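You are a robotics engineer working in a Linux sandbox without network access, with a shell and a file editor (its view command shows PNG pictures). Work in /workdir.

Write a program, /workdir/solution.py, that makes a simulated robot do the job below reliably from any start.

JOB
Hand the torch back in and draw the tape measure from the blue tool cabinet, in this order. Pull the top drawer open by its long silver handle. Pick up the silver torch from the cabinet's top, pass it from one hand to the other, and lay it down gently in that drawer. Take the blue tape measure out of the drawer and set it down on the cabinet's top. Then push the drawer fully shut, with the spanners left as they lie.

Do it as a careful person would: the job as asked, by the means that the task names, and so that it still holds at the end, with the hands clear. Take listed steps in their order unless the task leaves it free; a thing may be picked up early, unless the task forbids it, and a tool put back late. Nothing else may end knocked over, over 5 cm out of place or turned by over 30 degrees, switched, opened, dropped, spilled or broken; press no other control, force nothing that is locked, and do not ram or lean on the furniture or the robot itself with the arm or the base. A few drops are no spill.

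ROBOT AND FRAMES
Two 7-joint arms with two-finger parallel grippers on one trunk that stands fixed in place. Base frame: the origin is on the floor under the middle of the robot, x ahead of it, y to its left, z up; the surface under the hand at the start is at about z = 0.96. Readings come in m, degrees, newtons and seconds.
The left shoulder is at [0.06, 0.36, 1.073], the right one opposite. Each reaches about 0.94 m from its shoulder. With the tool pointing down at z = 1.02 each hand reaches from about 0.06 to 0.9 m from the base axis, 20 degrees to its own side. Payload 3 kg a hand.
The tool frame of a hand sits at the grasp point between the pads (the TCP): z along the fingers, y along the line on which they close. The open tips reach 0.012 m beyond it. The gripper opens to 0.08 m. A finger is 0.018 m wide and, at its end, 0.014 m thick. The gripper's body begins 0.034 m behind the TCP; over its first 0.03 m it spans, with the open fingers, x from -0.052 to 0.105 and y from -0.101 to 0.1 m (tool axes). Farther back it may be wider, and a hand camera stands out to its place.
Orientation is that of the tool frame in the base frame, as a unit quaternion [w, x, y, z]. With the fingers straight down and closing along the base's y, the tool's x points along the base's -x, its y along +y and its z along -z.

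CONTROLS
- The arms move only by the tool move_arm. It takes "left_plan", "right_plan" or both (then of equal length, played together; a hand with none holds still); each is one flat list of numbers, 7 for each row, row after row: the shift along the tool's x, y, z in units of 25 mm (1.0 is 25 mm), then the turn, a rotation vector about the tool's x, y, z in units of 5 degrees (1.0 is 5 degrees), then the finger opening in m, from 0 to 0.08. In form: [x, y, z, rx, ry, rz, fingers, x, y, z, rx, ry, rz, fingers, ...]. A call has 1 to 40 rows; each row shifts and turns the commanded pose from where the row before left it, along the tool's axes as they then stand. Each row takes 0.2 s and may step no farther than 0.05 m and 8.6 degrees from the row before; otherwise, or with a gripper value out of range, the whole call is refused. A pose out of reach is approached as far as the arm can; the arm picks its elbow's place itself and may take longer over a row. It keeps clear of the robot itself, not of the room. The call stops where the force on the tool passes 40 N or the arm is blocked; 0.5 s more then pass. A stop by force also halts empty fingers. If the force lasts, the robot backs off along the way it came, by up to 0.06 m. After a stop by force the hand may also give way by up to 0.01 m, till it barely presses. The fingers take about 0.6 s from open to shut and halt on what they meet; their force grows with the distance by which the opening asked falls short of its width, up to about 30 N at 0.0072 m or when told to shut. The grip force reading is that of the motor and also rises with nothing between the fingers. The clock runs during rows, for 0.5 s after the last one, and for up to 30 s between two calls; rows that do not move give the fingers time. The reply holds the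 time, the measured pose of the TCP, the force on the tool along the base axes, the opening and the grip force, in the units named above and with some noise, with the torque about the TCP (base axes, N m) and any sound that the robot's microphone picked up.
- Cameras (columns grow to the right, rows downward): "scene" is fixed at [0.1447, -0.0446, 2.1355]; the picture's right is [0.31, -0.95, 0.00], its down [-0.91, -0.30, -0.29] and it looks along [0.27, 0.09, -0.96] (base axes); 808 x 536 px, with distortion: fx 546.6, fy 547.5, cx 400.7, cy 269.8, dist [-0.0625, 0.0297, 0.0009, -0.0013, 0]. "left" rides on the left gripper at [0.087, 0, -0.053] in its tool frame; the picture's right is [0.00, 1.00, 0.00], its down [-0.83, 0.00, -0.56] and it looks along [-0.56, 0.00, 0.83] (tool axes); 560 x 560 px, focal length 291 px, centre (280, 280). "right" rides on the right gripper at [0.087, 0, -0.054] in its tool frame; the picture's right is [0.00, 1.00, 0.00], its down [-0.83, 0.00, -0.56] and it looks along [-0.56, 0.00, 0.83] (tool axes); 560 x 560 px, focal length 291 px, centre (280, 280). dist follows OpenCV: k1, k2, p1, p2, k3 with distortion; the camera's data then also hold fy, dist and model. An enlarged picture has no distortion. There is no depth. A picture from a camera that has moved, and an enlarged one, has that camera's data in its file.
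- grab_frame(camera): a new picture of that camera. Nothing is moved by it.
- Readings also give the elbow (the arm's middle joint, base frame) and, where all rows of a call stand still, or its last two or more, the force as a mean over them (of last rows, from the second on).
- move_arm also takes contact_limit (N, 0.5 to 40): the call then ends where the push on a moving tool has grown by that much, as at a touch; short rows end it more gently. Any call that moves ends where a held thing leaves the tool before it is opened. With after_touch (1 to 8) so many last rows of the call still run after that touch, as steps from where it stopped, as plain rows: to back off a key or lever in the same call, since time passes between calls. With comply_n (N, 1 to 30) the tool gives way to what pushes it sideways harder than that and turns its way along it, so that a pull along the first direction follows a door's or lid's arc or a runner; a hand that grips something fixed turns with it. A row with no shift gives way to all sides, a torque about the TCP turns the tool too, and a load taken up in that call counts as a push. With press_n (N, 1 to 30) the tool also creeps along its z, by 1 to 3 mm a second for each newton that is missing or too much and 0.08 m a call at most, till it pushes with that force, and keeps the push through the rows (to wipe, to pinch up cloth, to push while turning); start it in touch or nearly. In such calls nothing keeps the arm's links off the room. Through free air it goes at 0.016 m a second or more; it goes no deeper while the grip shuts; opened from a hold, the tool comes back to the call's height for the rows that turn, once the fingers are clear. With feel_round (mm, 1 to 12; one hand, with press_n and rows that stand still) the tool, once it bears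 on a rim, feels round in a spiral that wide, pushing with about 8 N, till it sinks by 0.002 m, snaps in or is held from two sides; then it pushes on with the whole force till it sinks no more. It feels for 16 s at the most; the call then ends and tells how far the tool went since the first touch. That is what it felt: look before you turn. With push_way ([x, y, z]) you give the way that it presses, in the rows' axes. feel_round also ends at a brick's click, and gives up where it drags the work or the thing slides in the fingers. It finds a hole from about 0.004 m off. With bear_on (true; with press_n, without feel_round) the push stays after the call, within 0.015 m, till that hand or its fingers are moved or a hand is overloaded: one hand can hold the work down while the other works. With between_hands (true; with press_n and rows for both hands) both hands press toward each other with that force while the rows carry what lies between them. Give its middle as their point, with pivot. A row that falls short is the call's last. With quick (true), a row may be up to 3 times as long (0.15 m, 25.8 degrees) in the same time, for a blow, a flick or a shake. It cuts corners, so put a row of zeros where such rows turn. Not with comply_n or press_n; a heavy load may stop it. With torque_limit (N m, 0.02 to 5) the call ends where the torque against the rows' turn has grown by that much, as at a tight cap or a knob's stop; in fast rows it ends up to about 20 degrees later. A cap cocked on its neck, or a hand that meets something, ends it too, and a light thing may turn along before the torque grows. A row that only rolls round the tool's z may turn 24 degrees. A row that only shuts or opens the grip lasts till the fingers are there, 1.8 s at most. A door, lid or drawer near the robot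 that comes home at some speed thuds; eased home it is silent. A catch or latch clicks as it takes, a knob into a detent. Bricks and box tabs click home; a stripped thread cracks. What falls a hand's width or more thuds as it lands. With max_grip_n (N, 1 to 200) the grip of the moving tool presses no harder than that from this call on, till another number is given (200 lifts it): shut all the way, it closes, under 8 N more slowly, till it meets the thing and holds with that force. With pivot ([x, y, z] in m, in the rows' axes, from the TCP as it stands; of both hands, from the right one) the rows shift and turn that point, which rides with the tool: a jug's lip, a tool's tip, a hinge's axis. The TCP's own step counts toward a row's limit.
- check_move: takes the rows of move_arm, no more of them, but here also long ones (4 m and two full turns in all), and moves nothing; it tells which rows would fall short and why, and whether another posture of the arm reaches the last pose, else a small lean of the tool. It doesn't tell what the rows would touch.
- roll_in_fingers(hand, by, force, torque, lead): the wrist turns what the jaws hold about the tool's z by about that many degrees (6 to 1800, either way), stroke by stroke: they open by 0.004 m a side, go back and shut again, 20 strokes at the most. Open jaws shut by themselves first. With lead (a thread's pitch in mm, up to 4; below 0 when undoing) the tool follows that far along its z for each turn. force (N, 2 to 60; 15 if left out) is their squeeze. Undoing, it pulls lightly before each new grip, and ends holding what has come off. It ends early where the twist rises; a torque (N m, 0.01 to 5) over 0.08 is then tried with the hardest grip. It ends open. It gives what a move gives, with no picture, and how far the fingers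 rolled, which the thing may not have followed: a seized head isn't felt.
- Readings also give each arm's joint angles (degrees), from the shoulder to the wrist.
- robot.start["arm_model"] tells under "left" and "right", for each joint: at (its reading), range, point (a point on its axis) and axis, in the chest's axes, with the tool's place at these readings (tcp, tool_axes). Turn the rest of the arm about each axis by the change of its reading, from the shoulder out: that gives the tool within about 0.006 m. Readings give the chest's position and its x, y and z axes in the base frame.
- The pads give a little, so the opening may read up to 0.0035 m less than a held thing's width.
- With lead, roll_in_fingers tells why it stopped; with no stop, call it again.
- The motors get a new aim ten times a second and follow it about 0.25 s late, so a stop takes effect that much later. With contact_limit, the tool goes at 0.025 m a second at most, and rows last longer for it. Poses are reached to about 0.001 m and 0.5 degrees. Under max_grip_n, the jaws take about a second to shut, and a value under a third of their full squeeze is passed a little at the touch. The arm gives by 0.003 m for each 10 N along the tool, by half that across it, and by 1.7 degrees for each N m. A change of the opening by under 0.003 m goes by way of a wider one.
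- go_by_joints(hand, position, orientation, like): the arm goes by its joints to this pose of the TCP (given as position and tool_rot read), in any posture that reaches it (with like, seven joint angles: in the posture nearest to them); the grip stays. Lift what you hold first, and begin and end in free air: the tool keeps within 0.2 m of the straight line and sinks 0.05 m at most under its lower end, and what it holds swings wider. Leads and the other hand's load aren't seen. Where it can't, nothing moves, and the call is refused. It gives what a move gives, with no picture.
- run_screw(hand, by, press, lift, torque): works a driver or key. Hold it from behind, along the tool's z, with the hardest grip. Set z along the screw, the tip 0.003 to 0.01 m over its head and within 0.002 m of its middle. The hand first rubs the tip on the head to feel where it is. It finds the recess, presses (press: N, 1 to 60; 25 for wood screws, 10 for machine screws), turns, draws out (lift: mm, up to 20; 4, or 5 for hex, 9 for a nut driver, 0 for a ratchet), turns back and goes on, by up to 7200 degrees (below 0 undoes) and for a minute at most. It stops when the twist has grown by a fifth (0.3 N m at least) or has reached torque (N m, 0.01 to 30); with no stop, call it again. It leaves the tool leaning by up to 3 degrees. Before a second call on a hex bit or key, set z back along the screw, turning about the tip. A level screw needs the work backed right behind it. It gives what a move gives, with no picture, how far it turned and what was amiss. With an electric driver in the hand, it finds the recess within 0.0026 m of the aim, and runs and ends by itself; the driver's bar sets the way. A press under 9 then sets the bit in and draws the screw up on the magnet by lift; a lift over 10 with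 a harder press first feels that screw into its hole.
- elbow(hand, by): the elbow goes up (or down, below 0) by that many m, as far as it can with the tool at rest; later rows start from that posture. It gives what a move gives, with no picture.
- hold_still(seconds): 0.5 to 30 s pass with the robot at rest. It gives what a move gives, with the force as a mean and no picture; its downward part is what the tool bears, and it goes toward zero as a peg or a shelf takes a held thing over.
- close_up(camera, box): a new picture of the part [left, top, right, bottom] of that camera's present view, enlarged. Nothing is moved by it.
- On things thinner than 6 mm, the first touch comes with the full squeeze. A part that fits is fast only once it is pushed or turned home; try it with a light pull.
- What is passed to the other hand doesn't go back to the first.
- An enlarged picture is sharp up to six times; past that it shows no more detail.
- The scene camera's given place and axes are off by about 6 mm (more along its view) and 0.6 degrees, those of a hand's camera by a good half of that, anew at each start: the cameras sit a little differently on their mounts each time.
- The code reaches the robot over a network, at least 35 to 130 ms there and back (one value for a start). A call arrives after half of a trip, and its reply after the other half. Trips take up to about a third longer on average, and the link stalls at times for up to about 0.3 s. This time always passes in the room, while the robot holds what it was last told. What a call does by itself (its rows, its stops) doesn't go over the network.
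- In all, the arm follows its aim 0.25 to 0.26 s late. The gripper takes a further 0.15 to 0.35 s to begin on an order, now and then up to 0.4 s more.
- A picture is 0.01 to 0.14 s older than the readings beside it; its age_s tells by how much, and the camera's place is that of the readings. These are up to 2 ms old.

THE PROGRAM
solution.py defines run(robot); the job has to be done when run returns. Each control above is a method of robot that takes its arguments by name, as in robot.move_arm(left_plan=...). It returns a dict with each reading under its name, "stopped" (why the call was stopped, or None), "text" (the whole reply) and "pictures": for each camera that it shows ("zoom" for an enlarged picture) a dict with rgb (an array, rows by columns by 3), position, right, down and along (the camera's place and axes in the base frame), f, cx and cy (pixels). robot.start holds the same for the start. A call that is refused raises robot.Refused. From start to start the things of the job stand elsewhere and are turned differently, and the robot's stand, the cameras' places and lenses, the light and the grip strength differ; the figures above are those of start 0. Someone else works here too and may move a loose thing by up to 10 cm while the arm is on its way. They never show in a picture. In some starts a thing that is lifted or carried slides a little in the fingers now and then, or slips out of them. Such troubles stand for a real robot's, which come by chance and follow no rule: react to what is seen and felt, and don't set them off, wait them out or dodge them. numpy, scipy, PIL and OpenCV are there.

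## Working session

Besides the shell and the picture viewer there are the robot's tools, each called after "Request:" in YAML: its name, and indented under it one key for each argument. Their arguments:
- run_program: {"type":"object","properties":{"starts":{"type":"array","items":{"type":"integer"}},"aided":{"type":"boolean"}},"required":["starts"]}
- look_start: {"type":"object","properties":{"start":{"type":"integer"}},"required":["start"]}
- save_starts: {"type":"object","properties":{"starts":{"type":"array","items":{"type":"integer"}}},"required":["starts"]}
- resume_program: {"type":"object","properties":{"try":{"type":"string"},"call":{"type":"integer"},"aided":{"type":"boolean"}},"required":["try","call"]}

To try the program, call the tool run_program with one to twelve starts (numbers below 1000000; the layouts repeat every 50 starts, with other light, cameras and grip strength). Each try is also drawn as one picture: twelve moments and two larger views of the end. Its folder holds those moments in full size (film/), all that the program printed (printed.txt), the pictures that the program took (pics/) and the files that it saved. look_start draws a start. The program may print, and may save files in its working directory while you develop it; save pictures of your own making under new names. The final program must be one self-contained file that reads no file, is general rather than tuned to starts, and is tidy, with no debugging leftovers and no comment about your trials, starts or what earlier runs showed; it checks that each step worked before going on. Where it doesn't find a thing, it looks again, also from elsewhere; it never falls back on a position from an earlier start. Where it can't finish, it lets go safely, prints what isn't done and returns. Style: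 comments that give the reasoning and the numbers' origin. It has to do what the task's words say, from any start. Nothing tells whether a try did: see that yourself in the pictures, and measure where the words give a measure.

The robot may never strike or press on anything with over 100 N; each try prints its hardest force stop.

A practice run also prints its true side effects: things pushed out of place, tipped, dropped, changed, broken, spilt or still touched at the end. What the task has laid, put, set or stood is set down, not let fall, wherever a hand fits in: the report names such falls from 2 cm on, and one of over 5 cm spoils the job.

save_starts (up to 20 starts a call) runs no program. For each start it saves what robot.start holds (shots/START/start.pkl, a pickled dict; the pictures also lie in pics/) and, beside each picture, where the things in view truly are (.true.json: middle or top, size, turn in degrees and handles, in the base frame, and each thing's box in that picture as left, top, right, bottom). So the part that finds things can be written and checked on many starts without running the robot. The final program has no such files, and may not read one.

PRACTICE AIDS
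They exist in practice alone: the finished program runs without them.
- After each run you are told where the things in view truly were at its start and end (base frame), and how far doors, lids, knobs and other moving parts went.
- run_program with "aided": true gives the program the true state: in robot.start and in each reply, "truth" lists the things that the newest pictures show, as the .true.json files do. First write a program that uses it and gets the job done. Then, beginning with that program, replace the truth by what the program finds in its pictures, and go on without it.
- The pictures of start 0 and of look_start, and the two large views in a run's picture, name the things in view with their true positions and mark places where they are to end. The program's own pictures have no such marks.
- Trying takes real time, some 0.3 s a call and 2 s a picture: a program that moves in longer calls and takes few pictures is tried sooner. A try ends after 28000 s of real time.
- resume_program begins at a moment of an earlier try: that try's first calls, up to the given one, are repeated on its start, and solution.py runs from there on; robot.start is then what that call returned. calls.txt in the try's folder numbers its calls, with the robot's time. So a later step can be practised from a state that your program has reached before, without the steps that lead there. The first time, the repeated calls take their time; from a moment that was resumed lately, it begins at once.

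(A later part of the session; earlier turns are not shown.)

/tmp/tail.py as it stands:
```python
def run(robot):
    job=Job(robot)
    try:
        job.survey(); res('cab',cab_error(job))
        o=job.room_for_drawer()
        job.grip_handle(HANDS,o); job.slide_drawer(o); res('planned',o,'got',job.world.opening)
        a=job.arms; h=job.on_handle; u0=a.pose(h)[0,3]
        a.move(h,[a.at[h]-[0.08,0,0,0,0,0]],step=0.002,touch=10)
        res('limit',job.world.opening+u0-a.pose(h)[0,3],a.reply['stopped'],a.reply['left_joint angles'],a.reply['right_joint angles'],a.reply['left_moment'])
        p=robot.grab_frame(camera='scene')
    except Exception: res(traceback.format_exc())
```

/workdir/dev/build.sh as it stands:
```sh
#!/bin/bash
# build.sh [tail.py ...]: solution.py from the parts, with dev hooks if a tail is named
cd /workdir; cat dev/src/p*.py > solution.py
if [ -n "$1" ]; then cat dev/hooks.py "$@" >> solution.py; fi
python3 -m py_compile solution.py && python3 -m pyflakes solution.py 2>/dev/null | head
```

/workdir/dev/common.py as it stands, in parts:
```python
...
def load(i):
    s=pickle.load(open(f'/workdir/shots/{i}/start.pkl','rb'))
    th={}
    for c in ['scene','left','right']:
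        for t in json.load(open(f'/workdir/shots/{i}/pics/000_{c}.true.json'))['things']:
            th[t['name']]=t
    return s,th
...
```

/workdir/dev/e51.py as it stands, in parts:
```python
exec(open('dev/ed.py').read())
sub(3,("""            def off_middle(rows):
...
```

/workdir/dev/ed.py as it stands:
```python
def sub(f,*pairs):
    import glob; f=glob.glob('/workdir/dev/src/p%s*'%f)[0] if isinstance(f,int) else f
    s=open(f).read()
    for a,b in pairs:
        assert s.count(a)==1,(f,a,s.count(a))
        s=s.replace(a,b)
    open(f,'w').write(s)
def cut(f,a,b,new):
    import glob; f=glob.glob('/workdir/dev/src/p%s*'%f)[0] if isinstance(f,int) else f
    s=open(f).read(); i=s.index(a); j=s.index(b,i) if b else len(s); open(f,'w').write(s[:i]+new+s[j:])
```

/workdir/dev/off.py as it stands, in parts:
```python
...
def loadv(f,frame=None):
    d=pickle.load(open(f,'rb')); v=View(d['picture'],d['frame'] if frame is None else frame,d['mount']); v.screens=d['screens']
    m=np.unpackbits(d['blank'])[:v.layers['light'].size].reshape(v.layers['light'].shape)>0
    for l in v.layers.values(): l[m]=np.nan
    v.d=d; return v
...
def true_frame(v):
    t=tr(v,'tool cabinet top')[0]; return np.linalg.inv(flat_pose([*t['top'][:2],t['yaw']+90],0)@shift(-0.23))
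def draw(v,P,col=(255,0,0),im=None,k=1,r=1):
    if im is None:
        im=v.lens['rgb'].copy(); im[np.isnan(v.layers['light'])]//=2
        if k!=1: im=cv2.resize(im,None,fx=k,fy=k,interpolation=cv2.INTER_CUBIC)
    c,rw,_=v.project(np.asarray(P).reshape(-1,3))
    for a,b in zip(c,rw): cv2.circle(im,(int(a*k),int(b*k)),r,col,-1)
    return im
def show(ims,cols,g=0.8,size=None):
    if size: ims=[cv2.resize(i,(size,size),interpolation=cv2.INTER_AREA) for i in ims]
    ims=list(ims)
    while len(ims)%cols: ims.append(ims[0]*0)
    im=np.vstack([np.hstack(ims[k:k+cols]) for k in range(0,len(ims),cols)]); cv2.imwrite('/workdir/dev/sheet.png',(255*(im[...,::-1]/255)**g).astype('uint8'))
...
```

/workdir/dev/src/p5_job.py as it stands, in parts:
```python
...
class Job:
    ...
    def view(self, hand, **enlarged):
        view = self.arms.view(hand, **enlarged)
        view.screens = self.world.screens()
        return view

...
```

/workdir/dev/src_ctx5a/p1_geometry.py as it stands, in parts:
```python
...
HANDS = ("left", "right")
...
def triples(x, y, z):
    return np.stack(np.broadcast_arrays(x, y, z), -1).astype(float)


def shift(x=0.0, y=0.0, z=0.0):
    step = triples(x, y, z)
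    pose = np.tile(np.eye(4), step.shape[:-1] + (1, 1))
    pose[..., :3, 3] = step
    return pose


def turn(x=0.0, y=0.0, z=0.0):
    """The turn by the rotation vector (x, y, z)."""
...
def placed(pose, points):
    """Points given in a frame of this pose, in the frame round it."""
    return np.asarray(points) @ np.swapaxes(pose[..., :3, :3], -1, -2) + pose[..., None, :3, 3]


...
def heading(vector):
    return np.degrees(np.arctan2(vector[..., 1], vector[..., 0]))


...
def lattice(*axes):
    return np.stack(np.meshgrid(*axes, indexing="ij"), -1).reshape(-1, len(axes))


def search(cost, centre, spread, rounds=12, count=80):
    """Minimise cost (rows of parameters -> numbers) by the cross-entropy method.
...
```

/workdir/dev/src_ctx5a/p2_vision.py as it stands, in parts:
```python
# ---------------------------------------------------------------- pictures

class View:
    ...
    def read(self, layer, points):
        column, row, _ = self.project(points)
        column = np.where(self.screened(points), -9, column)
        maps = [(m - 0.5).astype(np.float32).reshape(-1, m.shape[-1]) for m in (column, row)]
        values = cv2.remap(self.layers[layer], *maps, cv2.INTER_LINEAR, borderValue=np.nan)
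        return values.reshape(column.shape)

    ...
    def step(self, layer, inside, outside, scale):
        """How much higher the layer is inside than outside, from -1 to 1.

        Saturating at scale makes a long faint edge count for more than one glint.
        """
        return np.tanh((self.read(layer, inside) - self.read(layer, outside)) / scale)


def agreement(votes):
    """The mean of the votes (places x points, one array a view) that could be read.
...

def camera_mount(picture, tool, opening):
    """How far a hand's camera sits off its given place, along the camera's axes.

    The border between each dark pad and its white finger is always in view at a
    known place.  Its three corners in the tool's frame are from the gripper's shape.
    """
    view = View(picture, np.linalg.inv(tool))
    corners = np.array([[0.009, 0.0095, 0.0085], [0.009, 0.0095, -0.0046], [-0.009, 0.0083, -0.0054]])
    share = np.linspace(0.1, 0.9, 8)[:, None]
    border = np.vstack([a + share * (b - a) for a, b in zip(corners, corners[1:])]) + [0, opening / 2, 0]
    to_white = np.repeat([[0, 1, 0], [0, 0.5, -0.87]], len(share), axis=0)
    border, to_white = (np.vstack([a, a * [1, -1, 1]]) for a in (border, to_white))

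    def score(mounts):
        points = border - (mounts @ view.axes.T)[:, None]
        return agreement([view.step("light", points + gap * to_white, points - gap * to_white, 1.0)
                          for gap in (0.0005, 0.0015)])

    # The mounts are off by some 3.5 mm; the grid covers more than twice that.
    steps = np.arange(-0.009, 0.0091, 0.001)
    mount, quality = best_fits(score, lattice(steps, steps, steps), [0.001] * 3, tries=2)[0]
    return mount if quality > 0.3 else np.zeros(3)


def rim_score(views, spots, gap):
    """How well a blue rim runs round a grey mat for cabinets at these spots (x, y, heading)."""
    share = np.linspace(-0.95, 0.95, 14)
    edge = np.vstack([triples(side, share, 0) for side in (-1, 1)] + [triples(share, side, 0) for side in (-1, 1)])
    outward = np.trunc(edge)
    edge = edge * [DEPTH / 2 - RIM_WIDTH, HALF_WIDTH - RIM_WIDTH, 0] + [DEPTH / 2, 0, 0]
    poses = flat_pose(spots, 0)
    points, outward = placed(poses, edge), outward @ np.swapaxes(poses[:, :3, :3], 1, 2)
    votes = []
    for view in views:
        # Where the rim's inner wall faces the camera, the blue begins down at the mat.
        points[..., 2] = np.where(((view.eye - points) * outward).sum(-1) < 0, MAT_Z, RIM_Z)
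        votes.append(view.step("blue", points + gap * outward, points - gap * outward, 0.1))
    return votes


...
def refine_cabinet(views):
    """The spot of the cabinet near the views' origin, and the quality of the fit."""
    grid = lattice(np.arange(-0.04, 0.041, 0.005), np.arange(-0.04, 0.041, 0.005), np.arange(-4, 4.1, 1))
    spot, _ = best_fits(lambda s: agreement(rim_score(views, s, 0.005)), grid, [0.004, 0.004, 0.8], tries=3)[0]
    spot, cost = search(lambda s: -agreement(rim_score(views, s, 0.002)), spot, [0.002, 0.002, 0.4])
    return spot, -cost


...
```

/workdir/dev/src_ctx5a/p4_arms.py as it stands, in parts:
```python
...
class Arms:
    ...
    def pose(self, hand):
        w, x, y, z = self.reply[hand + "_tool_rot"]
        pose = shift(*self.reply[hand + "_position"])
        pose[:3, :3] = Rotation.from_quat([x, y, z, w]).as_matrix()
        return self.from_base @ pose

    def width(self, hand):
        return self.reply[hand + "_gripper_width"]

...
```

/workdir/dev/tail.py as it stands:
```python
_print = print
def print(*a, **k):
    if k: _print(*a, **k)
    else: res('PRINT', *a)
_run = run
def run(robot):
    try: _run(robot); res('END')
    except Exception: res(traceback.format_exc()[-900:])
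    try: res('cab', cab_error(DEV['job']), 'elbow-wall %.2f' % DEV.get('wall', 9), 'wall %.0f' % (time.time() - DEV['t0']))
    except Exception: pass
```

```bash
cd /workdir; dev/lg 66 '>> draw_tape' 170 | sed -n '/#98 /,/#105/p' | grep '^#'; cat > dev/t8.py <<'E'
exec(open('/workdir/dev/off.py').read())
V=[loadv('runs/034_start68/v%02d.pkl'%i) for i in (1,2)]
T=true_frame(V[0]); F=V[0].d['frame']; E=F@np.linalg.inv(T); print('true in coarse frame',E[:2,3],heading(E[:3,0]),[v.d['mount'] for v in V])
for vs in (V,V[:1],V[1:]): print(refine_cabinet(vs))
s=np.r_[E[:2,3],heading(E[:3,0])]
for dv in np.arange(-.02,.021,.005):
    r=rim_score(V,np.array([s+[0,dv,0]]),.002); print('%.3f'%dv,agreement(r),[np.nansum(x.reshape(4,14),1).round() for x in r])
share=np.linspace(-1,1,30); e=np.vstack([triples(k,share,0) for k in (-1,1)]+[triples(share,k,0) for k in (-1,1)])*[.22,.33,0]+[.23,0,.96]
show([draw(v,placed(E,e)) for v in V],2,size=520)
E
python3 dev/t8.py
```

```text
true in coarse frame [0.005 0.005] 0.1012325155839742 [array([-0.008,  0.002, -0.   ]), array([-0.002, -0.004,  0.001])]
(array([ 0.002, -0.009,  0.582]), np.float64(0.331746092296782))
(array([ 0.006, -0.009,  0.565]), np.float64(0.47692846595694166))
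(array([0.001, 0.002, 0.516]), np.float64(0.7140388845283294))
-0.020 [0.008] [array([-2.,  8., -3., -0.], dtype=float32), array([ 3.,  2., -6.,  0.], dtype=float32)]
-0.015 [0.208] [array([-2.,  8., -3., 12.], dtype=float32), array([3., 2., 1., 0.], dtype=float32)]
-0.010 [0.166] [array([-3.,  8.,  7., -0.], dtype=float32), array([ 3.,  2., -0.,  1.], dtype=float32)]
-0.005 [0.102] [array([-3.,  8.,  4., -5.], dtype=float32), array([ 3.,  3., -6.,  7.], dtype=float32)]
0.000 [0.259] [array([-2.,  8.,  0., -4.], dtype=float32), array([ 3.,  3., 11.,  8.], dtype=float32)]
0.005 [0.098] [array([-2.,  8., -0., -3.], dtype=float32), array([3., 2., 1., 1.], dtype=float32)]
0.010 [0.049] [array([-2.,  7.,  0., -1.], dtype=float32), array([ 3.,  2.,  0., -5.], dtype=float32)]
0.015 [0.063] [array([-2.,  7., -0., -0.], dtype=float32), array([ 3.,  2.,  0., -4.], dtype=float32)]
0.020 [0.09] [array([-2.,  7.,  0.,  0.], dtype=float32), array([ 3.,  1.,  0., -0.], dtype=float32)]
```

View /workdir/dev/sheet.png

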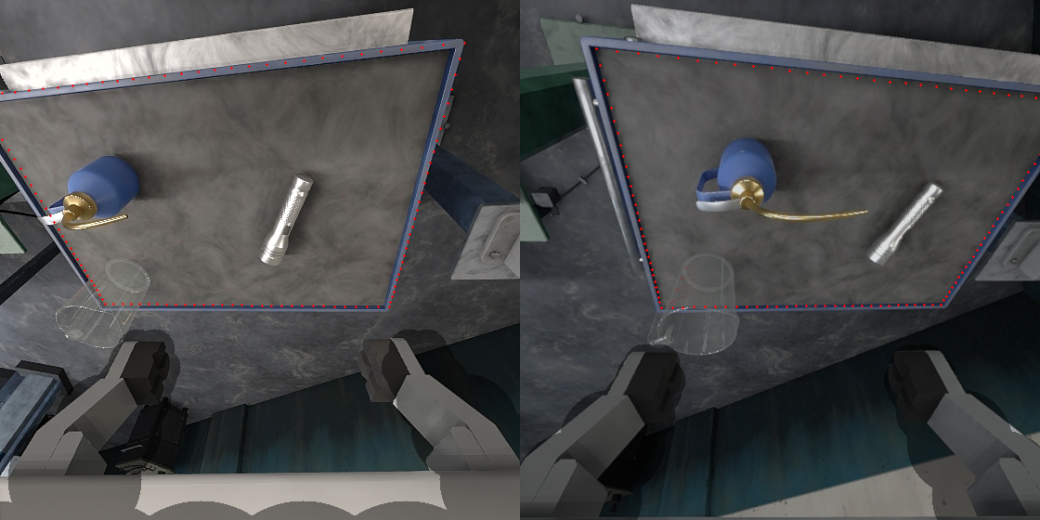

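```bash
cd /workdir; ls runs/034_start68/pics | head -5; cat > dev/t9.py <<'E'
exec(open('/workdir/dev/off.py').read())
import json
def fit6(v,E):
    eye,axes=v.eye.copy(),v.axes.copy(); s=np.r_[E[:2,3],heading(E[:3,0])]
    def c(rows,gap):
        out=[]
        for r in rows:
            v.eye=eye+axes@r[:3]; v.axes=axes@turn(*r[3:])[:3,:3]; out.append(-agreement(rim_score([v],s[None],gap))[0])
        return np.array(out)
    r,_=search(lambda r:c(r,.005),np.zeros(6),[.005]*3+[.6]*3,rounds=10,count=64); r,q=search(lambda r:c(r,.002),r,[.003]*3+[.4]*3,rounds=14,count=64)
    v.eye,v.axes=eye,axes; return r,-q
V=[loadv('runs/034_start68/v%02d.pkl'%i) for i in (1,2)]; ims=[]
for v in V:
    T=true_frame(v); E=v.d['frame']@np.linalg.inv(T); r,q=fit6(v,E); h=v.d['hand']
    tool=np.linalg.inv(v.d['frame'])@v.d['pose'][h]
    print(h,'mount',v.d['mount']*1000,'refit',camera_mount(v.lens,tool,.08)*1000,'extra',r[:3]*1000,r[3:],q)
    corners=np.array([[0.009,0.0495,0.0085],[0.009,0.0495,-0.0046],[-0.009,0.0483,-0.0054]]); sh=np.linspace(0,1,6)[:,None]
    b=np.vstack([a+sh*(c-a) for a,c in zip(corners,corners[1:])]); b=np.vstack([b,b*[1,-1,1]])
    v.layers['light'][:]=0; ims.append(draw(v,placed(v.d['pose'][h],b),k=2)[680:940,160:1000])
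show(ims,1)
E
python3 dev/t9.py; dev/lg 66 '>> draw_tape' 170 | grep '^#' | sed -n '9,16p'
```

```text
000_left.json
000_left.png
000_right.json
000_right.png
000_scene.json
left mount [-7.586  1.811 -0.292] refit [8.607 5.553 6.582] extra [  3.234  -2.204 -11.243] [0.005 0.442 0.794] 0.7286414050180977
right mount [-1.768 -3.724  0.82 ] refit [-1.912 -3.761  0.674] extra [0.361 0.584 1.358] [-0.207 -0.077  0.313] 0.7234659640588493
#97 t182 L n9 [-0.084 -0.206 0.903] [-48. -34. 146.] w0.0801 F [-0.1, 0.3, -0.2] q [-58 -42 118 126 160 28 76] T6 
#99 t185 L n13 [-0.041 -0.249 0.89] [-46. -44. 135.] w0.0801 F [0.0, -0.8, 0.1] q [-56 -69 112 113 164 26 83] T6 
#100 t187 L n3 [-0.041 -0.249 0.89] [-46. -43. 135.] w0.0716 F [0.9, -0.1, -0.1] q [-56 -69 112 113 164 26 83] 
#101 t188 L n3 [-0.041 -0.249 0.89] [-46. -43. 135.] w0.0716 F [1.7, 1.0, 0.3] q [-56 -69 112 113 164 26 83] 
#102 t192 L n20 [-0.077 -0.221 0.892] [-46. -43. 135.] w0.0716 F [-1.0, -0.4, -2.7] q [-46 -74 108 123 163 29 91] T8 STOP15: the arm was blocked
#103 t194 L n3 [-0.077 -0.221 0.892] [-46. -43. 135.] w0.0799 F [-0.3, 0.3, -0.3] q [-46 -74 108 123 163 29 91] 
#104 t198 L n19 [-0.076 -0.22 1.058] [-46. -43. 135.] w0.0799 F [0.4, -0.3, -0.4] q [-39 -53 95 124 136 20 97] 
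#110 t204 L n12 [-0.079 -0.228 1.057] [-32. -37. 65.] w0.0722 F [-0.7, -0.3, -0.1] q [-39 -62 91 124 98 30 65] 
```

View /workdir/dev/sheet.png

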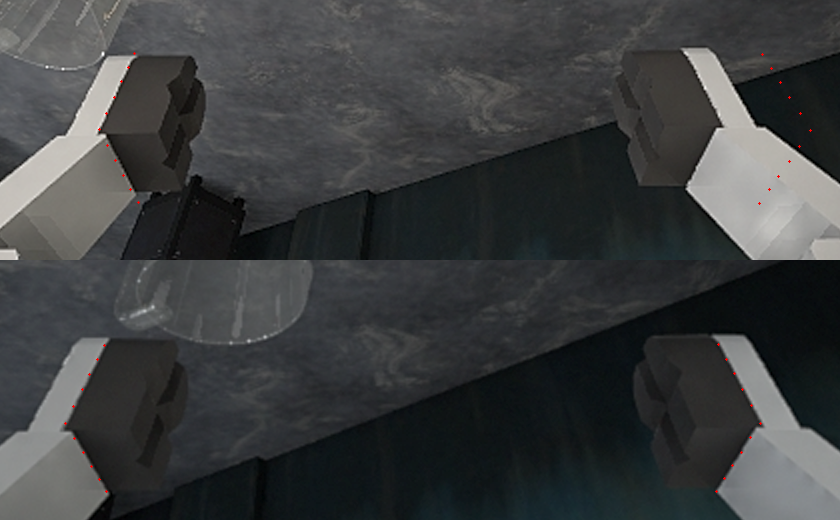

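```bash
cd /workdir; cat > dev/e52.py <<'E'
exec(open('dev/ed.py').read())
sub(2,("""    border, to_white = (np.vstack([a, a * [1, -1, 1]]) for a in (border, to_white))

    def score(mounts):
        points = border - (mounts @ view.axes.T)[:, None]
        return agreement([view.step("light", points + gap * to_white, points - gap * to_white, 1.0)
                          for gap in (0.0005, 0.0015)])

    # The mounts are off by some 3.5 mm; the grid covers more than twice that.
    steps = np.arange(-0.009, 0.0091, 0.001)
    mount, quality = best_fits(score, lattice(steps, steps, steps), [0.001] * 3, tries=2)[0]
    return mount if quality > 0.3 else np.zeros(3)
""","""
    def finger_score(mounts, side):
        points, across = border * [1, side, 1] - (mounts @ view.axes.T)[:, None], to_white * [1, side, 1]
        return agreement([view.step("light", points + gap * across, points - gap * across, 1.0)
                          for gap in (0.0005, 0.0015)])

    def score(mounts):
        # One finger alone fits all along its line of sight, so the worse of the two counts.
        return np.minimum(finger_score(mounts, 1), finger_score(mounts, -1))

    # The mounts are off by some 3 mm, and more along the view; the grid covers four times that.
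    sideways, along = np.arange(-0.012, 0.0121, 0.001), np.arange(-0.02, 0.0201, 0.001)
    mount, quality = best_fits(score, lattice(sideways, sideways, along), [0.001] * 3, tries=3)[0]
    return mount if quality > 0.3 else np.zeros(3)
"""))
E
cp dev/src/p2_vision.py /tmp/p2_old.py; python3 dev/e52.py; cat > dev/t10.py <<'E'
exec(open('/workdir/dev/off.py').read())
new=camera_mount; src=open('/tmp/p2_old.py').read(); exec(src[src.index('def camera_mount'):src.index('def rim_score')]); old=camera_mount
_bf=best_fits; Q=[]
def best_fits(*a,**k):
    o=_bf(*a,**k); Q.append(o[0][1]); return o
M=[];qs=[];t0=time.time()
for f in sorted(glob.glob('shots/*/start.pkl')):
    s=pickle.load(open(f,'rb'))
    for h in HANDS:
        w,x,y,z=s[h+'_tool_rot']; P=shift(*s[h+'_position']); P[:3,:3]=Rotation.from_quat([x,y,z,w]).as_matrix()
        a=new(s['pictures'][h],P,s[h+'_gripper_width']); q=Q[-1]; b=old(s['pictures'][h],P,s[h+'_gripper_width']); M.append(a); qs.append(q)
        if abs(a-b).max()>.001 or q<.45: print(f,h,a*1000,b*1000,'%.2f'%q)
M=np.array(M)*1000; print(len(M),M.mean(0),M.std(0),abs(M).max(0),np.percentile(qs,[0,5,50]),time.time()-t0)
v=loadv('runs/034_start68/v01.pkl'); print(new(v.lens,np.linalg.inv(v.d['frame'])@v.d['pose']['left'],.08),Q[-1])
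E
python3 dev/t10.py
```

```text
100 [-0.045  0.052  0.058] [2.295 2.206 4.295] [ 7.04   6.07  10.896] [0.567 0.779 0.814] 37.344154357910156
[-0.002 -0.003 -0.012] 0.8203890323638916
```

```bash
cd /workdir; python3 - <<'E'
exec(open('dev/ed.py').read())
sub(2,("# The mounts are off by some 3 mm, and more along the view; the grid covers four times that.","# The mounts are off by some 2 mm across the view and 4 mm along it; the grid covers five times that."))
E
dev/build.sh dev/tail.py
```

```text
(no output)
```

Request:
run_program:
  starts: [75,76,78,79,80,81,82,83,84,86,87,88]
  aided: true

```text
start 75: the program ran to its end; ended at 300 s after 165 calls; force stops 0; side effects: none; picture: runs/035_start75/film.png
truly, at the start (base frame, m): top tool cabinet drawer middle [0.571, 0.01, 0.872], slid to 0.0 (shut 0.0, open 0.375); torch middle [0.592, 0.175, 0.982], turned -44.0 degrees; tool cabinet top top [0.67, 0.01, 0.96], turned -90.0 degrees; oil can middle [0.537, -0.18, 1.053], turned -80.0 degrees; measuring jug middle [0.8, -0.23, 1.032], turned -60.0 degrees
truly, at the end (base frame, m): top tool cabinet drawer middle [0.571, 0.01, 0.872], slid to -0.0 (shut 0.0, open 0.375); tape measure middle [0.626, 0.006, 0.976], turned -64.0 degrees; tool cabinet top top [0.67, 0.01, 0.96], turned -90.0 degrees; polisher switch middle [0.465, -0.67, 0.933], turned to 0.0 degrees (shut 0.0, open 90.0)
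truly, parts that move: top tool cabinet drawer slides from 0 (shut) to 375 (open) mm: 0 at the start, 0 to 278.7 on the way, -0 at the end; vice screw bar turns from 0 (shut) to 200 (open) degrees: 0 at the start, 0 to 0 on the way, 0 at the end; polisher switch turns from 0 (shut) to 90 (open) degrees: 0 at the start, 0 to 0 on the way, 0 at the end

start 76: the program ran to its end; ended at 224 s after 116 calls; force stops 0; side effects: none; picture: runs/035_start76/film.png
truly, at the start (base frame, m): top tool cabinet drawer middle [0.621, 0.01, 0.872], slid to 0.0 (shut 0.0, open 0.375); torch middle [0.65, 0.135, 0.982], turned -125.0 degrees; tool cabinet top top [0.72, 0.01, 0.96], turned -90.0 degrees; oil can middle [0.62, -0.145, 1.053], turned -80.0 degrees; measuring jug middle [0.85, -0.23, 1.032], turned -60.0 degrees
truly, at the end (base frame, m): top tool cabinet drawer middle [0.621, 0.01, 0.872], slid to -0.0 (shut 0.0, open 0.375); torch middle [0.636, 0.104, 0.871], turned 174.0 degrees; tape measure middle [0.675, 0.027, 0.993], turned -148.0 degrees; tool cabinet top top [0.72, 0.01, 0.96], turned -90.0 degrees; polisher switch middle [0.515, -0.67, 0.933], turned to 0.0 degrees (shut 0.0, open 90.0)
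truly, parts that move: top tool cabinet drawer slides from 0 (shut) to 375 (open) mm: 0 at the start, 0 to 328 on the way, -0 at the end; vice screw bar turns from 0 (shut) to 200 (open) degrees: 0 at the start, 0 to 0 on the way, 0 at the end; polisher switch turns from 0 (shut) to 90 (open) degrees: 0 at the start, 0 to 0 on the way, 0 at the end

start 78: the program ran to its end; ended at 503 s after 264 calls; force stops 0; side effects: none; picture: runs/035_start78/film.png
truly, at the start (base frame, m): top tool cabinet drawer middle [0.621, 0.01, 0.872], slid to 0.0 (shut 0.0, open 0.375); torch middle [0.663, 0.208, 0.982], turned -106.0 degrees; tool cabinet top top [0.72, 0.01, 0.96], turned -90.0 degrees; oil can middle [0.62, -0.218, 1.053], turned -80.0 degrees; measuring jug middle [0.85, -0.23, 1.032], turned -60.0 degrees
truly, at the end (base frame, m): top tool cabinet drawer middle [0.621, 0.01, 0.872], slid to -0.0 (shut 0.0, open 0.375); tape measure middle [0.674, 0.008, 0.993], turned -166.0 degrees; tool cabinet top top [0.72, 0.01, 0.96], turned -90.0 degrees; polisher switch middle [0.515, -0.67, 0.933], turned to 0.0 degrees (shut 0.0, open 90.0)
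truly, parts that move: top tool cabinet drawer slides from 0 (shut) to 375 (open) mm: 0 at the start, 0 to 328.4 on the way, -0 at the end; vice screw bar turns from 0 (shut) to 200 (open) degrees: 0 at the start, 0 to 0 on the way, 0 at the end; polisher switch turns from 0 (shut) to 90 (open) degrees: 0 at the start, 0 to 0 on the way, 0 at the end

start 79: the program ran to its end; ended at 336 s after 167 calls; force stops 0; side effects: none; picture: runs/035_start79/film.png
truly, at the start (base frame, m): top tool cabinet drawer middle [0.671, 0.01, 0.872], slid to 0.0 (shut 0.0, open 0.375); torch middle [0.672, 0.154, 0.982], turned 86.0 degrees; tool cabinet top top [0.77, 0.01, 0.96], turned -90.0 degrees; oil can middle [0.67, -0.225, 1.053], turned -80.0 degrees; measuring jug middle [0.9, -0.23, 1.032], turned -60.0 degrees
truly, at the end (base frame, m): top tool cabinet drawer middle [0.671, 0.01, 0.872], slid to -0.0 (shut 0.0, open 0.375); torch middle [0.68, 0.103, 0.872], turned -179.0 degrees; tape measure middle [0.729, 0.01, 0.993], turned 162.0 degrees; tool cabinet top top [0.77, 0.01, 0.96], turned -90.0 degrees; polisher switch middle [0.565, -0.67, 0.933], turned to 0.0 degrees (shut 0.0, open 90.0)
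truly, parts that move: top tool cabinet drawer slides from 0 (shut) to 375 (open) mm: 0 at the start, 0 to 368.3 on the way, -0 at the end; vice screw bar turns from 0 (shut) to 200 (open) degrees: 0 at the start, 0 to 0 on the way, 0 at the end; polisher switch turns from 0 (shut) to 90 (open) degrees: 0 at the start, 0 to 0 on the way, 0 at the end

start 80: the program ran to its end; ended at 262 s after 137 calls; force stops 0; side effects: none; picture: runs/035_start80/film.png
truly, at the start (base frame, m): top tool cabinet drawer middle [0.517, -0.22, 0.872], slid to 0.0 (shut 0.0, open 0.375); torch middle [0.824, -0.123, 0.982], turned -23.0 degrees; tool cabinet top top [0.587, -0.29, 0.96], turned -135.0 degrees; oil can middle [0.429, -0.401, 1.053], turned -125.0 degrees; measuring jug middle [0.509, -0.551, 1.032], turned -105.0 degrees; second tool cabinet drawer middle [0.517, -0.22, 0.779], slid to 0.0 (shut 0.0, open 0.375)
truly, at the end (base frame, m): top tool cabinet drawer middle [0.517, -0.22, 0.872], slid to -0.0 (shut 0.0, open 0.375); torch middle [0.571, -0.163, 0.871], turned -46.0 degrees; tape measure middle [0.549, -0.26, 0.993], turned -80.0 degrees; tool cabinet top top [0.587, -0.29, 0.96], turned -135.0 degrees; measuring jug middle [0.509, -0.551, 1.032], turned -105.0 degrees; oil can middle [0.429, -0.401, 1.053], turned -125.0 degrees
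truly, parts that move: top tool cabinet drawer slides from 0 (shut) to 375 (open) mm: 0 at the start, 0 to 369.6 on the way, -0 at the end; second tool cabinet drawer slides from 0 (shut) to 375 (open) mm: 0 at the start, 0 to 0 on the way, 0 at the end; third tool cabinet drawer slides from 0 (shut) to 375 (open) mm: 0 at the start, 0 to 0 on the way, 0 at the end; fourth tool cabinet drawer slides from 0 (shut) to 375 (open) mm: 0 at the start, 0 to 0 on the way, 0 at the end; vice jaw slides from 0 (shut) to 80 (open) mm: 0 at the start, 0 to 0 on the way, 0 at the end; vice screw bar turns from 0 (shut) to 200 (open) degrees: 0 at the start, 0 to 0 on the way, 0 at the end

start 81: the program ran to its end; ended at 294 s after 151 calls; force stops 0; side effects: none; picture: runs/035_start81/film.png
truly, at the start (base frame, m): top tool cabinet drawer middle [0.621, -0.04, 0.872], slid to 0.0 (shut 0.0, open 0.375); torch middle [0.755, 0.05, 0.982], turned 72.0 degrees; tool cabinet top top [0.72, -0.04, 0.96], turned -90.0 degrees; oil can middle [0.62, -0.262, 1.053], turned -80.0 degrees; measuring jug middle [0.85, -0.28, 1.032], turned -60.0 degrees
truly, at the end (base frame, m): top tool cabinet drawer middle [0.621, -0.04, 0.872], slid to -0.0 (shut 0.0, open 0.375); torch middle [0.672, 0.054, 0.872], turned 9.0 degrees; tape measure middle [0.668, -0.044, 0.993], turned -122.0 degrees; tool cabinet top top [0.72, -0.04, 0.96], turned -90.0 degrees; polisher switch middle [0.515, -0.72, 0.933], turned to 0.0 degrees (shut 0.0, open 90.0)
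truly, parts that move: top tool cabinet drawer slides from 0 (shut) to 375 (open) mm: 0 at the start, 0 to 306.3 on the way, -0 at the end; vice screw bar turns from 0 (shut) to 200 (open) degrees: 0 at the start, 0 to 0 on the way, 0 at the end; vice jaw slides from 0 (shut) to 80 (open) mm: 0 at the start, 0 to 0 on the way, 0 at the end; polisher switch turns from 0 (shut) to 90 (open) degrees: 0 at the start, 0 to 0 on the way, 0 at the end

start 82: the program ran to its end; ended at 355 s after 188 calls; force stops 0; side effects: none; picture: runs/035_start82/film.png
truly, at the start (base frame, m): top tool cabinet drawer middle [0.671, 0.06, 0.872], slid to 0.0 (shut 0.0, open 0.375); torch middle [0.712, 0.194, 0.982], turned 26.0 degrees; tool cabinet top top [0.77, 0.06, 0.96], turned -90.0 degrees; oil can middle [0.633, -0.13, 1.053], turned -80.0 degrees; measuring jug middle [0.9, -0.18, 1.032], turned -60.0 degrees
truly, at the end (base frame, m): top tool cabinet drawer middle [0.671, 0.06, 0.872], slid to -0.0 (shut 0.0, open 0.375); torch middle [0.77, -0.032, 0.872], turned 0.0 degrees; tape measure middle [0.689, 0.121, 0.976], turned 146.0 degrees; tool cabinet top top [0.77, 0.06, 0.96], turned -90.0 degrees; polisher switch middle [0.565, -0.62, 0.933], turned to 0.0 degrees (shut 0.0, open 90.0)
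truly, parts that move: top tool cabinet drawer slides from 0 (shut) to 375 (open) mm: 0 at the start, 0 to 353.9 on the way, -0 at the end; second tool cabinet drawer slides from 0 (shut) to 375 (open) mm: 0 at the start, 0 to 0 on the way, 0 at the end; third tool cabinet drawer slides from 0 (shut) to 375 (open) mm: 0 at the start, 0 to 0 on the way, 0 at the end; fourth tool cabinet drawer slides from 0 (shut) to 375 (open) mm: 0 at the start, 0 to 0 on the way, 0 at the end; polisher switch turns from 0 (shut) to 90 (open) degrees: 0 at the start, 0 to 0 on the way, 0 at the end

start 83: the program ran to its end; ended at 267 s after 127 calls; force stops 0; side effects: none; picture: runs/035_start83/film.png
truly, at the start (base frame, m): top tool cabinet drawer middle [0.721, 0.11, 0.872], slid to 0.0 (shut 0.0, open 0.375); torch middle [0.682, 0.247, 0.982], turned -128.0 degrees; tool cabinet top top [0.82, 0.11, 0.96], turned -90.0 degrees; oil can middle [0.72, 0.019, 1.053], turned -80.0 degrees
truly, at the end (base frame, m): top tool cabinet drawer middle [0.721, 0.11, 0.872], slid to -0.0 (shut 0.0, open 0.375); tape measure middle [0.771, 0.15, 0.993], turned 102.0 degrees; tool cabinet top top [0.82, 0.11, 0.96], turned -90.0 degrees; polisher switch middle [0.615, -0.57, 0.933], turned to 0.0 degrees (shut 0.0, open 90.0)
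truly, parts that move: top tool cabinet drawer slides from 0 (shut) to 375 (open) mm: 0 at the start, 0 to 369.5 on the way, -0 at the end; second tool cabinet drawer slides from 0 (shut) to 375 (open) mm: 0 at the start, 0 to 0 on the way, 0 at the end; third tool cabinet drawer slides from 0 (shut) to 375 (open) mm: 0 at the start, 0 to 0 on the way, 0 at the end; fourth tool cabinet drawer slides from 0 (shut) to 375 (open) mm: 0 at the start, 0 to 0 on the way, 0 at the end; polisher switch turns from 0 (shut) to 90 (open) degrees: 0 at the start, 0 to 0 on the way, 0 at the end

start 84: the program ran to its end; ended at 341 s after 167 calls; force stops 0; side effects: none; picture: runs/035_start84/film.png
truly, at the start (base frame, m): top tool cabinet drawer middle [0.621, 0.01, 0.872], slid to 0.0 (shut 0.0, open 0.375); torch middle [0.687, 0.297, 0.982], turned 18.0 degrees; tool cabinet top top [0.72, 0.01, 0.96], turned -90.0 degrees; oil can middle [0.598, -0.18, 1.053], turned -80.0 degrees; measuring jug middle [0.85, -0.23, 1.032], turned -60.0 degrees
truly, at the end (base frame, m): top tool cabinet drawer middle [0.621, 0.01, 0.872], slid to -0.0 (shut 0.0, open 0.375); torch middle [0.629, 0.096, 0.872], turned -175.0 degrees; tape measure middle [0.678, 0.026, 0.993], turned -1.0 degrees; tool cabinet top top [0.72, 0.01, 0.96], turned -90.0 degrees; polisher switch middle [0.515, -0.67, 0.933], turned to 0.0 degrees (shut 0.0, open 90.0)
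truly, parts that move: top tool cabinet drawer slides from 0 (shut) to 375 (open) mm: 0 at the start, 0 to 336.6 on the way, -0 at the end; vice screw bar turns from 0 (shut) to 200 (open) degrees: 0 at the start, 0 to 0 on the way, 0 at the end; vice jaw slides from 0 (shut) to 80 (open) mm: 0 at the start, 0 to 0 on the way, 0 at the end; polisher switch turns from 0 (shut) to 90 (open) degrees: 0 at the start, 0 to 0 on the way, 0 at the end

start 86: the program ran to its end; ended at 242 s after 123 calls; force stops 0; side effects: none; picture: runs/035_start86/film.png
truly, at the start (base frame, m): top tool cabinet drawer middle [0.671, 0.01, 0.872], slid to 0.0 (shut 0.0, open 0.375); torch middle [0.779, 0.05, 0.982], turned 144.0 degrees; tool cabinet top top [0.77, 0.01, 0.96], turned -90.0 degrees; oil can middle [0.67, -0.129, 1.053], turned -80.0 degrees; measuring jug middle [0.9, -0.23, 1.032], turned -60.0 degrees
truly, at the end (base frame, m): top tool cabinet drawer middle [0.671, 0.01, 0.872], slid to -0.0 (shut 0.0, open 0.375); torch middle [0.679, -0.083, 0.872], turned -174.0 degrees; tape measure middle [0.717, 0.043, 0.993], turned -86.0 degrees; tool cabinet top top [0.77, 0.01, 0.96], turned -90.0 degrees; polisher switch middle [0.565, -0.67, 0.933], turned to 0.0 degrees (shut 0.0, open 90.0)
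truly, parts that move: top tool cabinet drawer slides from 0 (shut) to 375 (open) mm: 0 at the start, 0 to 367.8 on the way, -0 at the end; polisher switch turns from 0 (shut) to 90 (open) degrees: 0 at the start, 0 to 0 on the way, 0 at the end; vice screw bar turns from 0 (shut) to 200 (open) degrees: 0 at the start, 0 to 0 on the way, 0 at the end; vice jaw slides from 0 (shut) to 80 (open) mm: 0 at the start, 0 to 0 on the way, 0 at the end

start 87: the program ran to its end; ended at 236 s after 120 calls; force stops 0; side effects: none; picture: runs/035_start87/film.png
truly, at the start (base frame, m): top tool cabinet drawer middle [0.621, 0.06, 0.872], slid to 0.0 (shut 0.0, open 0.375); torch middle [0.656, -0.03, 0.982], turned -24.0 degrees; tool cabinet top top [0.72, 0.06, 0.96], turned -90.0 degrees; oil can middle [0.62, -0.201, 1.053], turned -80.0 degrees; measuring jug middle [0.85, -0.18, 1.032], turned -60.0 degrees
truly, at the end (base frame, m): top tool cabinet drawer middle [0.621, 0.06, 0.872], slid to -0.0 (shut 0.0, open 0.375); torch middle [0.673, -0.052, 0.869], turned 164.0 degrees; tape measure middle [0.671, 0.059, 0.993], turned -171.0 degrees; tool cabinet top top [0.72, 0.06, 0.96], turned -90.0 degrees; polisher switch middle [0.515, -0.62, 0.933], turned to 0.0 degrees (shut 0.0, open 90.0)
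truly, parts that move: top tool cabinet drawer slides from 0 (shut) to 375 (open) mm: 0 at the start, 0 to 301.8 on the way, -0 at the end; polisher switch turns from 0 (shut) to 90 (open) degrees: 0 at the start, 0 to 0 on the way, 0 at the end

start 88: the program ran to its end; ended at 252 s after 131 calls; force stops 0; side effects: none; picture: runs/035_start88/film.png
truly, at the start (base frame, m): top tool cabinet drawer middle [0.621, 0.06, 0.872], slid to 0.0 (shut 0.0, open 0.375); torch middle [0.766, 0.142, 0.982], turned -46.0 degrees; tool cabinet top top [0.72, 0.06, 0.96], turned -90.0 degrees; oil can middle [0.62, -0.185, 1.053], turned -80.0 degrees; measuring jug middle [0.85, -0.18, 1.032], turned -60.0 degrees
truly, at the end (base frame, m): top tool cabinet drawer middle [0.621, 0.06, 0.872], slid to -0.0 (shut 0.0, open 0.375); torch middle [0.683, -0.046, 0.872], turned 169.0 degrees; tape measure middle [0.675, 0.059, 0.993], turned 27.0 degrees; tool cabinet top top [0.72, 0.06, 0.96], turned -90.0 degrees; polisher switch middle [0.515, -0.62, 0.933], turned to 0.0 degrees (shut 0.0, open 90.0)
truly, parts that move: top tool cabinet drawer slides from 0 (shut) to 375 (open) mm: 0 at the start, 0 to 305.8 on the way, -0 at the end; second tool cabinet drawer slides from 0 (shut) to 375 (open) mm: 0 at the start, 0 to 0 on the way, 0 at the end; third tool cabinet drawer slides from 0 (shut) to 375 (open) mm: 0 at the start, 0 to 0 on the way, 0 at the end; fourth tool cabinet drawer slides from 0 (shut) to 375 (open) mm: 0 at the start, 0 to 0 on the way, 0 at the end; polisher switch turns from 0 (shut) to 90 (open) degrees: 0 at the start, 0 to 0 on the way, 0 at the end
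```

```bash
cd /workdir; dev/sm 35
```

```text
== 035_start75
   open 0.279 depth -0.165 lat -0.255 yaw -30 err [-0. -1.]
   #98 SLIP L [-0.168 -0.248 0.993]
== 035_start76
   open 0.328 depth -0.193 lat -0.225 yaw 180 err [-2. -1.]
   #69 inhand [-1.5 3.1 2.2] yaw -3.1 tilt 85 M [0.02, 
== 035_start78
   open 0.329 depth 0.048 lat -0.146 yaw -162 err [-3. 0.]
   #64 SLIP L [0.162 0.152 1.061]
   #88 SLIP L [0.108 0.131 1.031]
   #119 << slid True [0.162 0.139 1.03 -144.703 1.682] true [0.163 0.14 1.028 -148.191 43.]
   #127 inhand [-0.8 -0.4 1.9] yaw -3.5 tilt 42 M [-0.03
   #148 t270 L n36 [-0.158 0.091 0.883] [0. 4. 179.] w0.0282 F [-0.8, -0.5, -1.4] T4 STOP36: touch
   #149 t271 L n8 [-0.158 0.091 0.877] [0. 5. 179.] w0.0283 F [0.0, 0.3, -2.5] T5 STOP7: touch
   #174 SLIP L [-0.142 -0.095 1.026]
   #207 SLIP L [-0.12 -0.098 1.031]
== 035_start79
   open 0.368 depth 0.007 lat -0.076 yaw 143 err [-0. 4.]
   #61 SLIP L [0.135 0.199 1.039]
== 035_start80
   open 0.369 depth -0.007 lat -0.101 yaw -43 err [0. -4.]
   #75 inhand [2.8 -3.1 17.6] yaw -6.4 tilt 82 M [0.08,
   #79 inhand [-0. -2.8 4.3] yaw -3.3 tilt 90 M [0.26, 
   #114 REFUSED go_by_joints it found no way there; nothing moved
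   #114 REFUSED go_by_joints it found no way there; nothing moved
   #114 REFUSED go_by_joints it found no way there; nothing moved
   #114 REFUSED go_by_joints it found no way there; nothing moved
   #114 REFUSED go_by_joints it found no way there; nothing moved
   #114 REFUSED go_by_joints it found no way there; nothing moved
   #114 REFUSED go_by_joints it found no way there; nothing moved
   #114 REFUSED go_by_joints it found no way there; nothing moved
== 035_start81
   open 0.307 depth -0.241 lat -0.051 yaw -121 err [-2. -0.]
   #78 SLIP R [-0.146 0.092 0.906]
== 035_start82
   open 0.354 depth -0.254 lat 0.066 yaw -137 err [2. 1.]
   #76 t146 R n37 [-0.148 -0.094 0.888] [-0. -5. -4.] w0.0281 F [0.5, -0.9, -2.3] T4 STOP37: touch
   #77 t147 R n11 [-0.148 -0.094 0.886] [-0. -6. -4.] w0.0281 F [-0.8, -0.2, -1.0] T5 STOP4: touch
   #94 SLIP R [-0.248 0.067 0.984]
   #127 SLIP R [-0.025 0.017 1.076]
== 035_start83
   open 0.369 depth -0.040 lat -0.243 yaw -169 err [-0. 2.]
   #71 inhand [2.1 3.2 7.4] yaw 4.5 tilt 77 M [-0.07, 0
== 035_start84
   open 0.325 depth 0.041 lat -0.248 yaw 7 err [1. 2.]
   #86 t178 R n37 [-0.161 0.092 0.881] [-0. 6. -180.] w0.0280 F [0.3, 0.2, -1.2] T4 STOP37: touch
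   #87 t179 R n7 [-0.161 0.092 0.879] [-0. 6. -180.] w0.0280 F [-0.3, 0.2, -0.2] T5 STOP5: touch
== 035_start86
   open 0.368 depth -0.060 lat 0.071 yaw -87 err [-0. 2.]
== 035_start87
   open 0.302 depth -0.213 lat 0.053 yaw -172 err [-2. -0.]
   #70 inhand [7.7 -3.7 12.] yaw -3.6 tilt 89 M [0.03, 
== 035_start88
   open 0.306 depth -0.057 lat 0.078 yaw 41 err [1. 0.]
```

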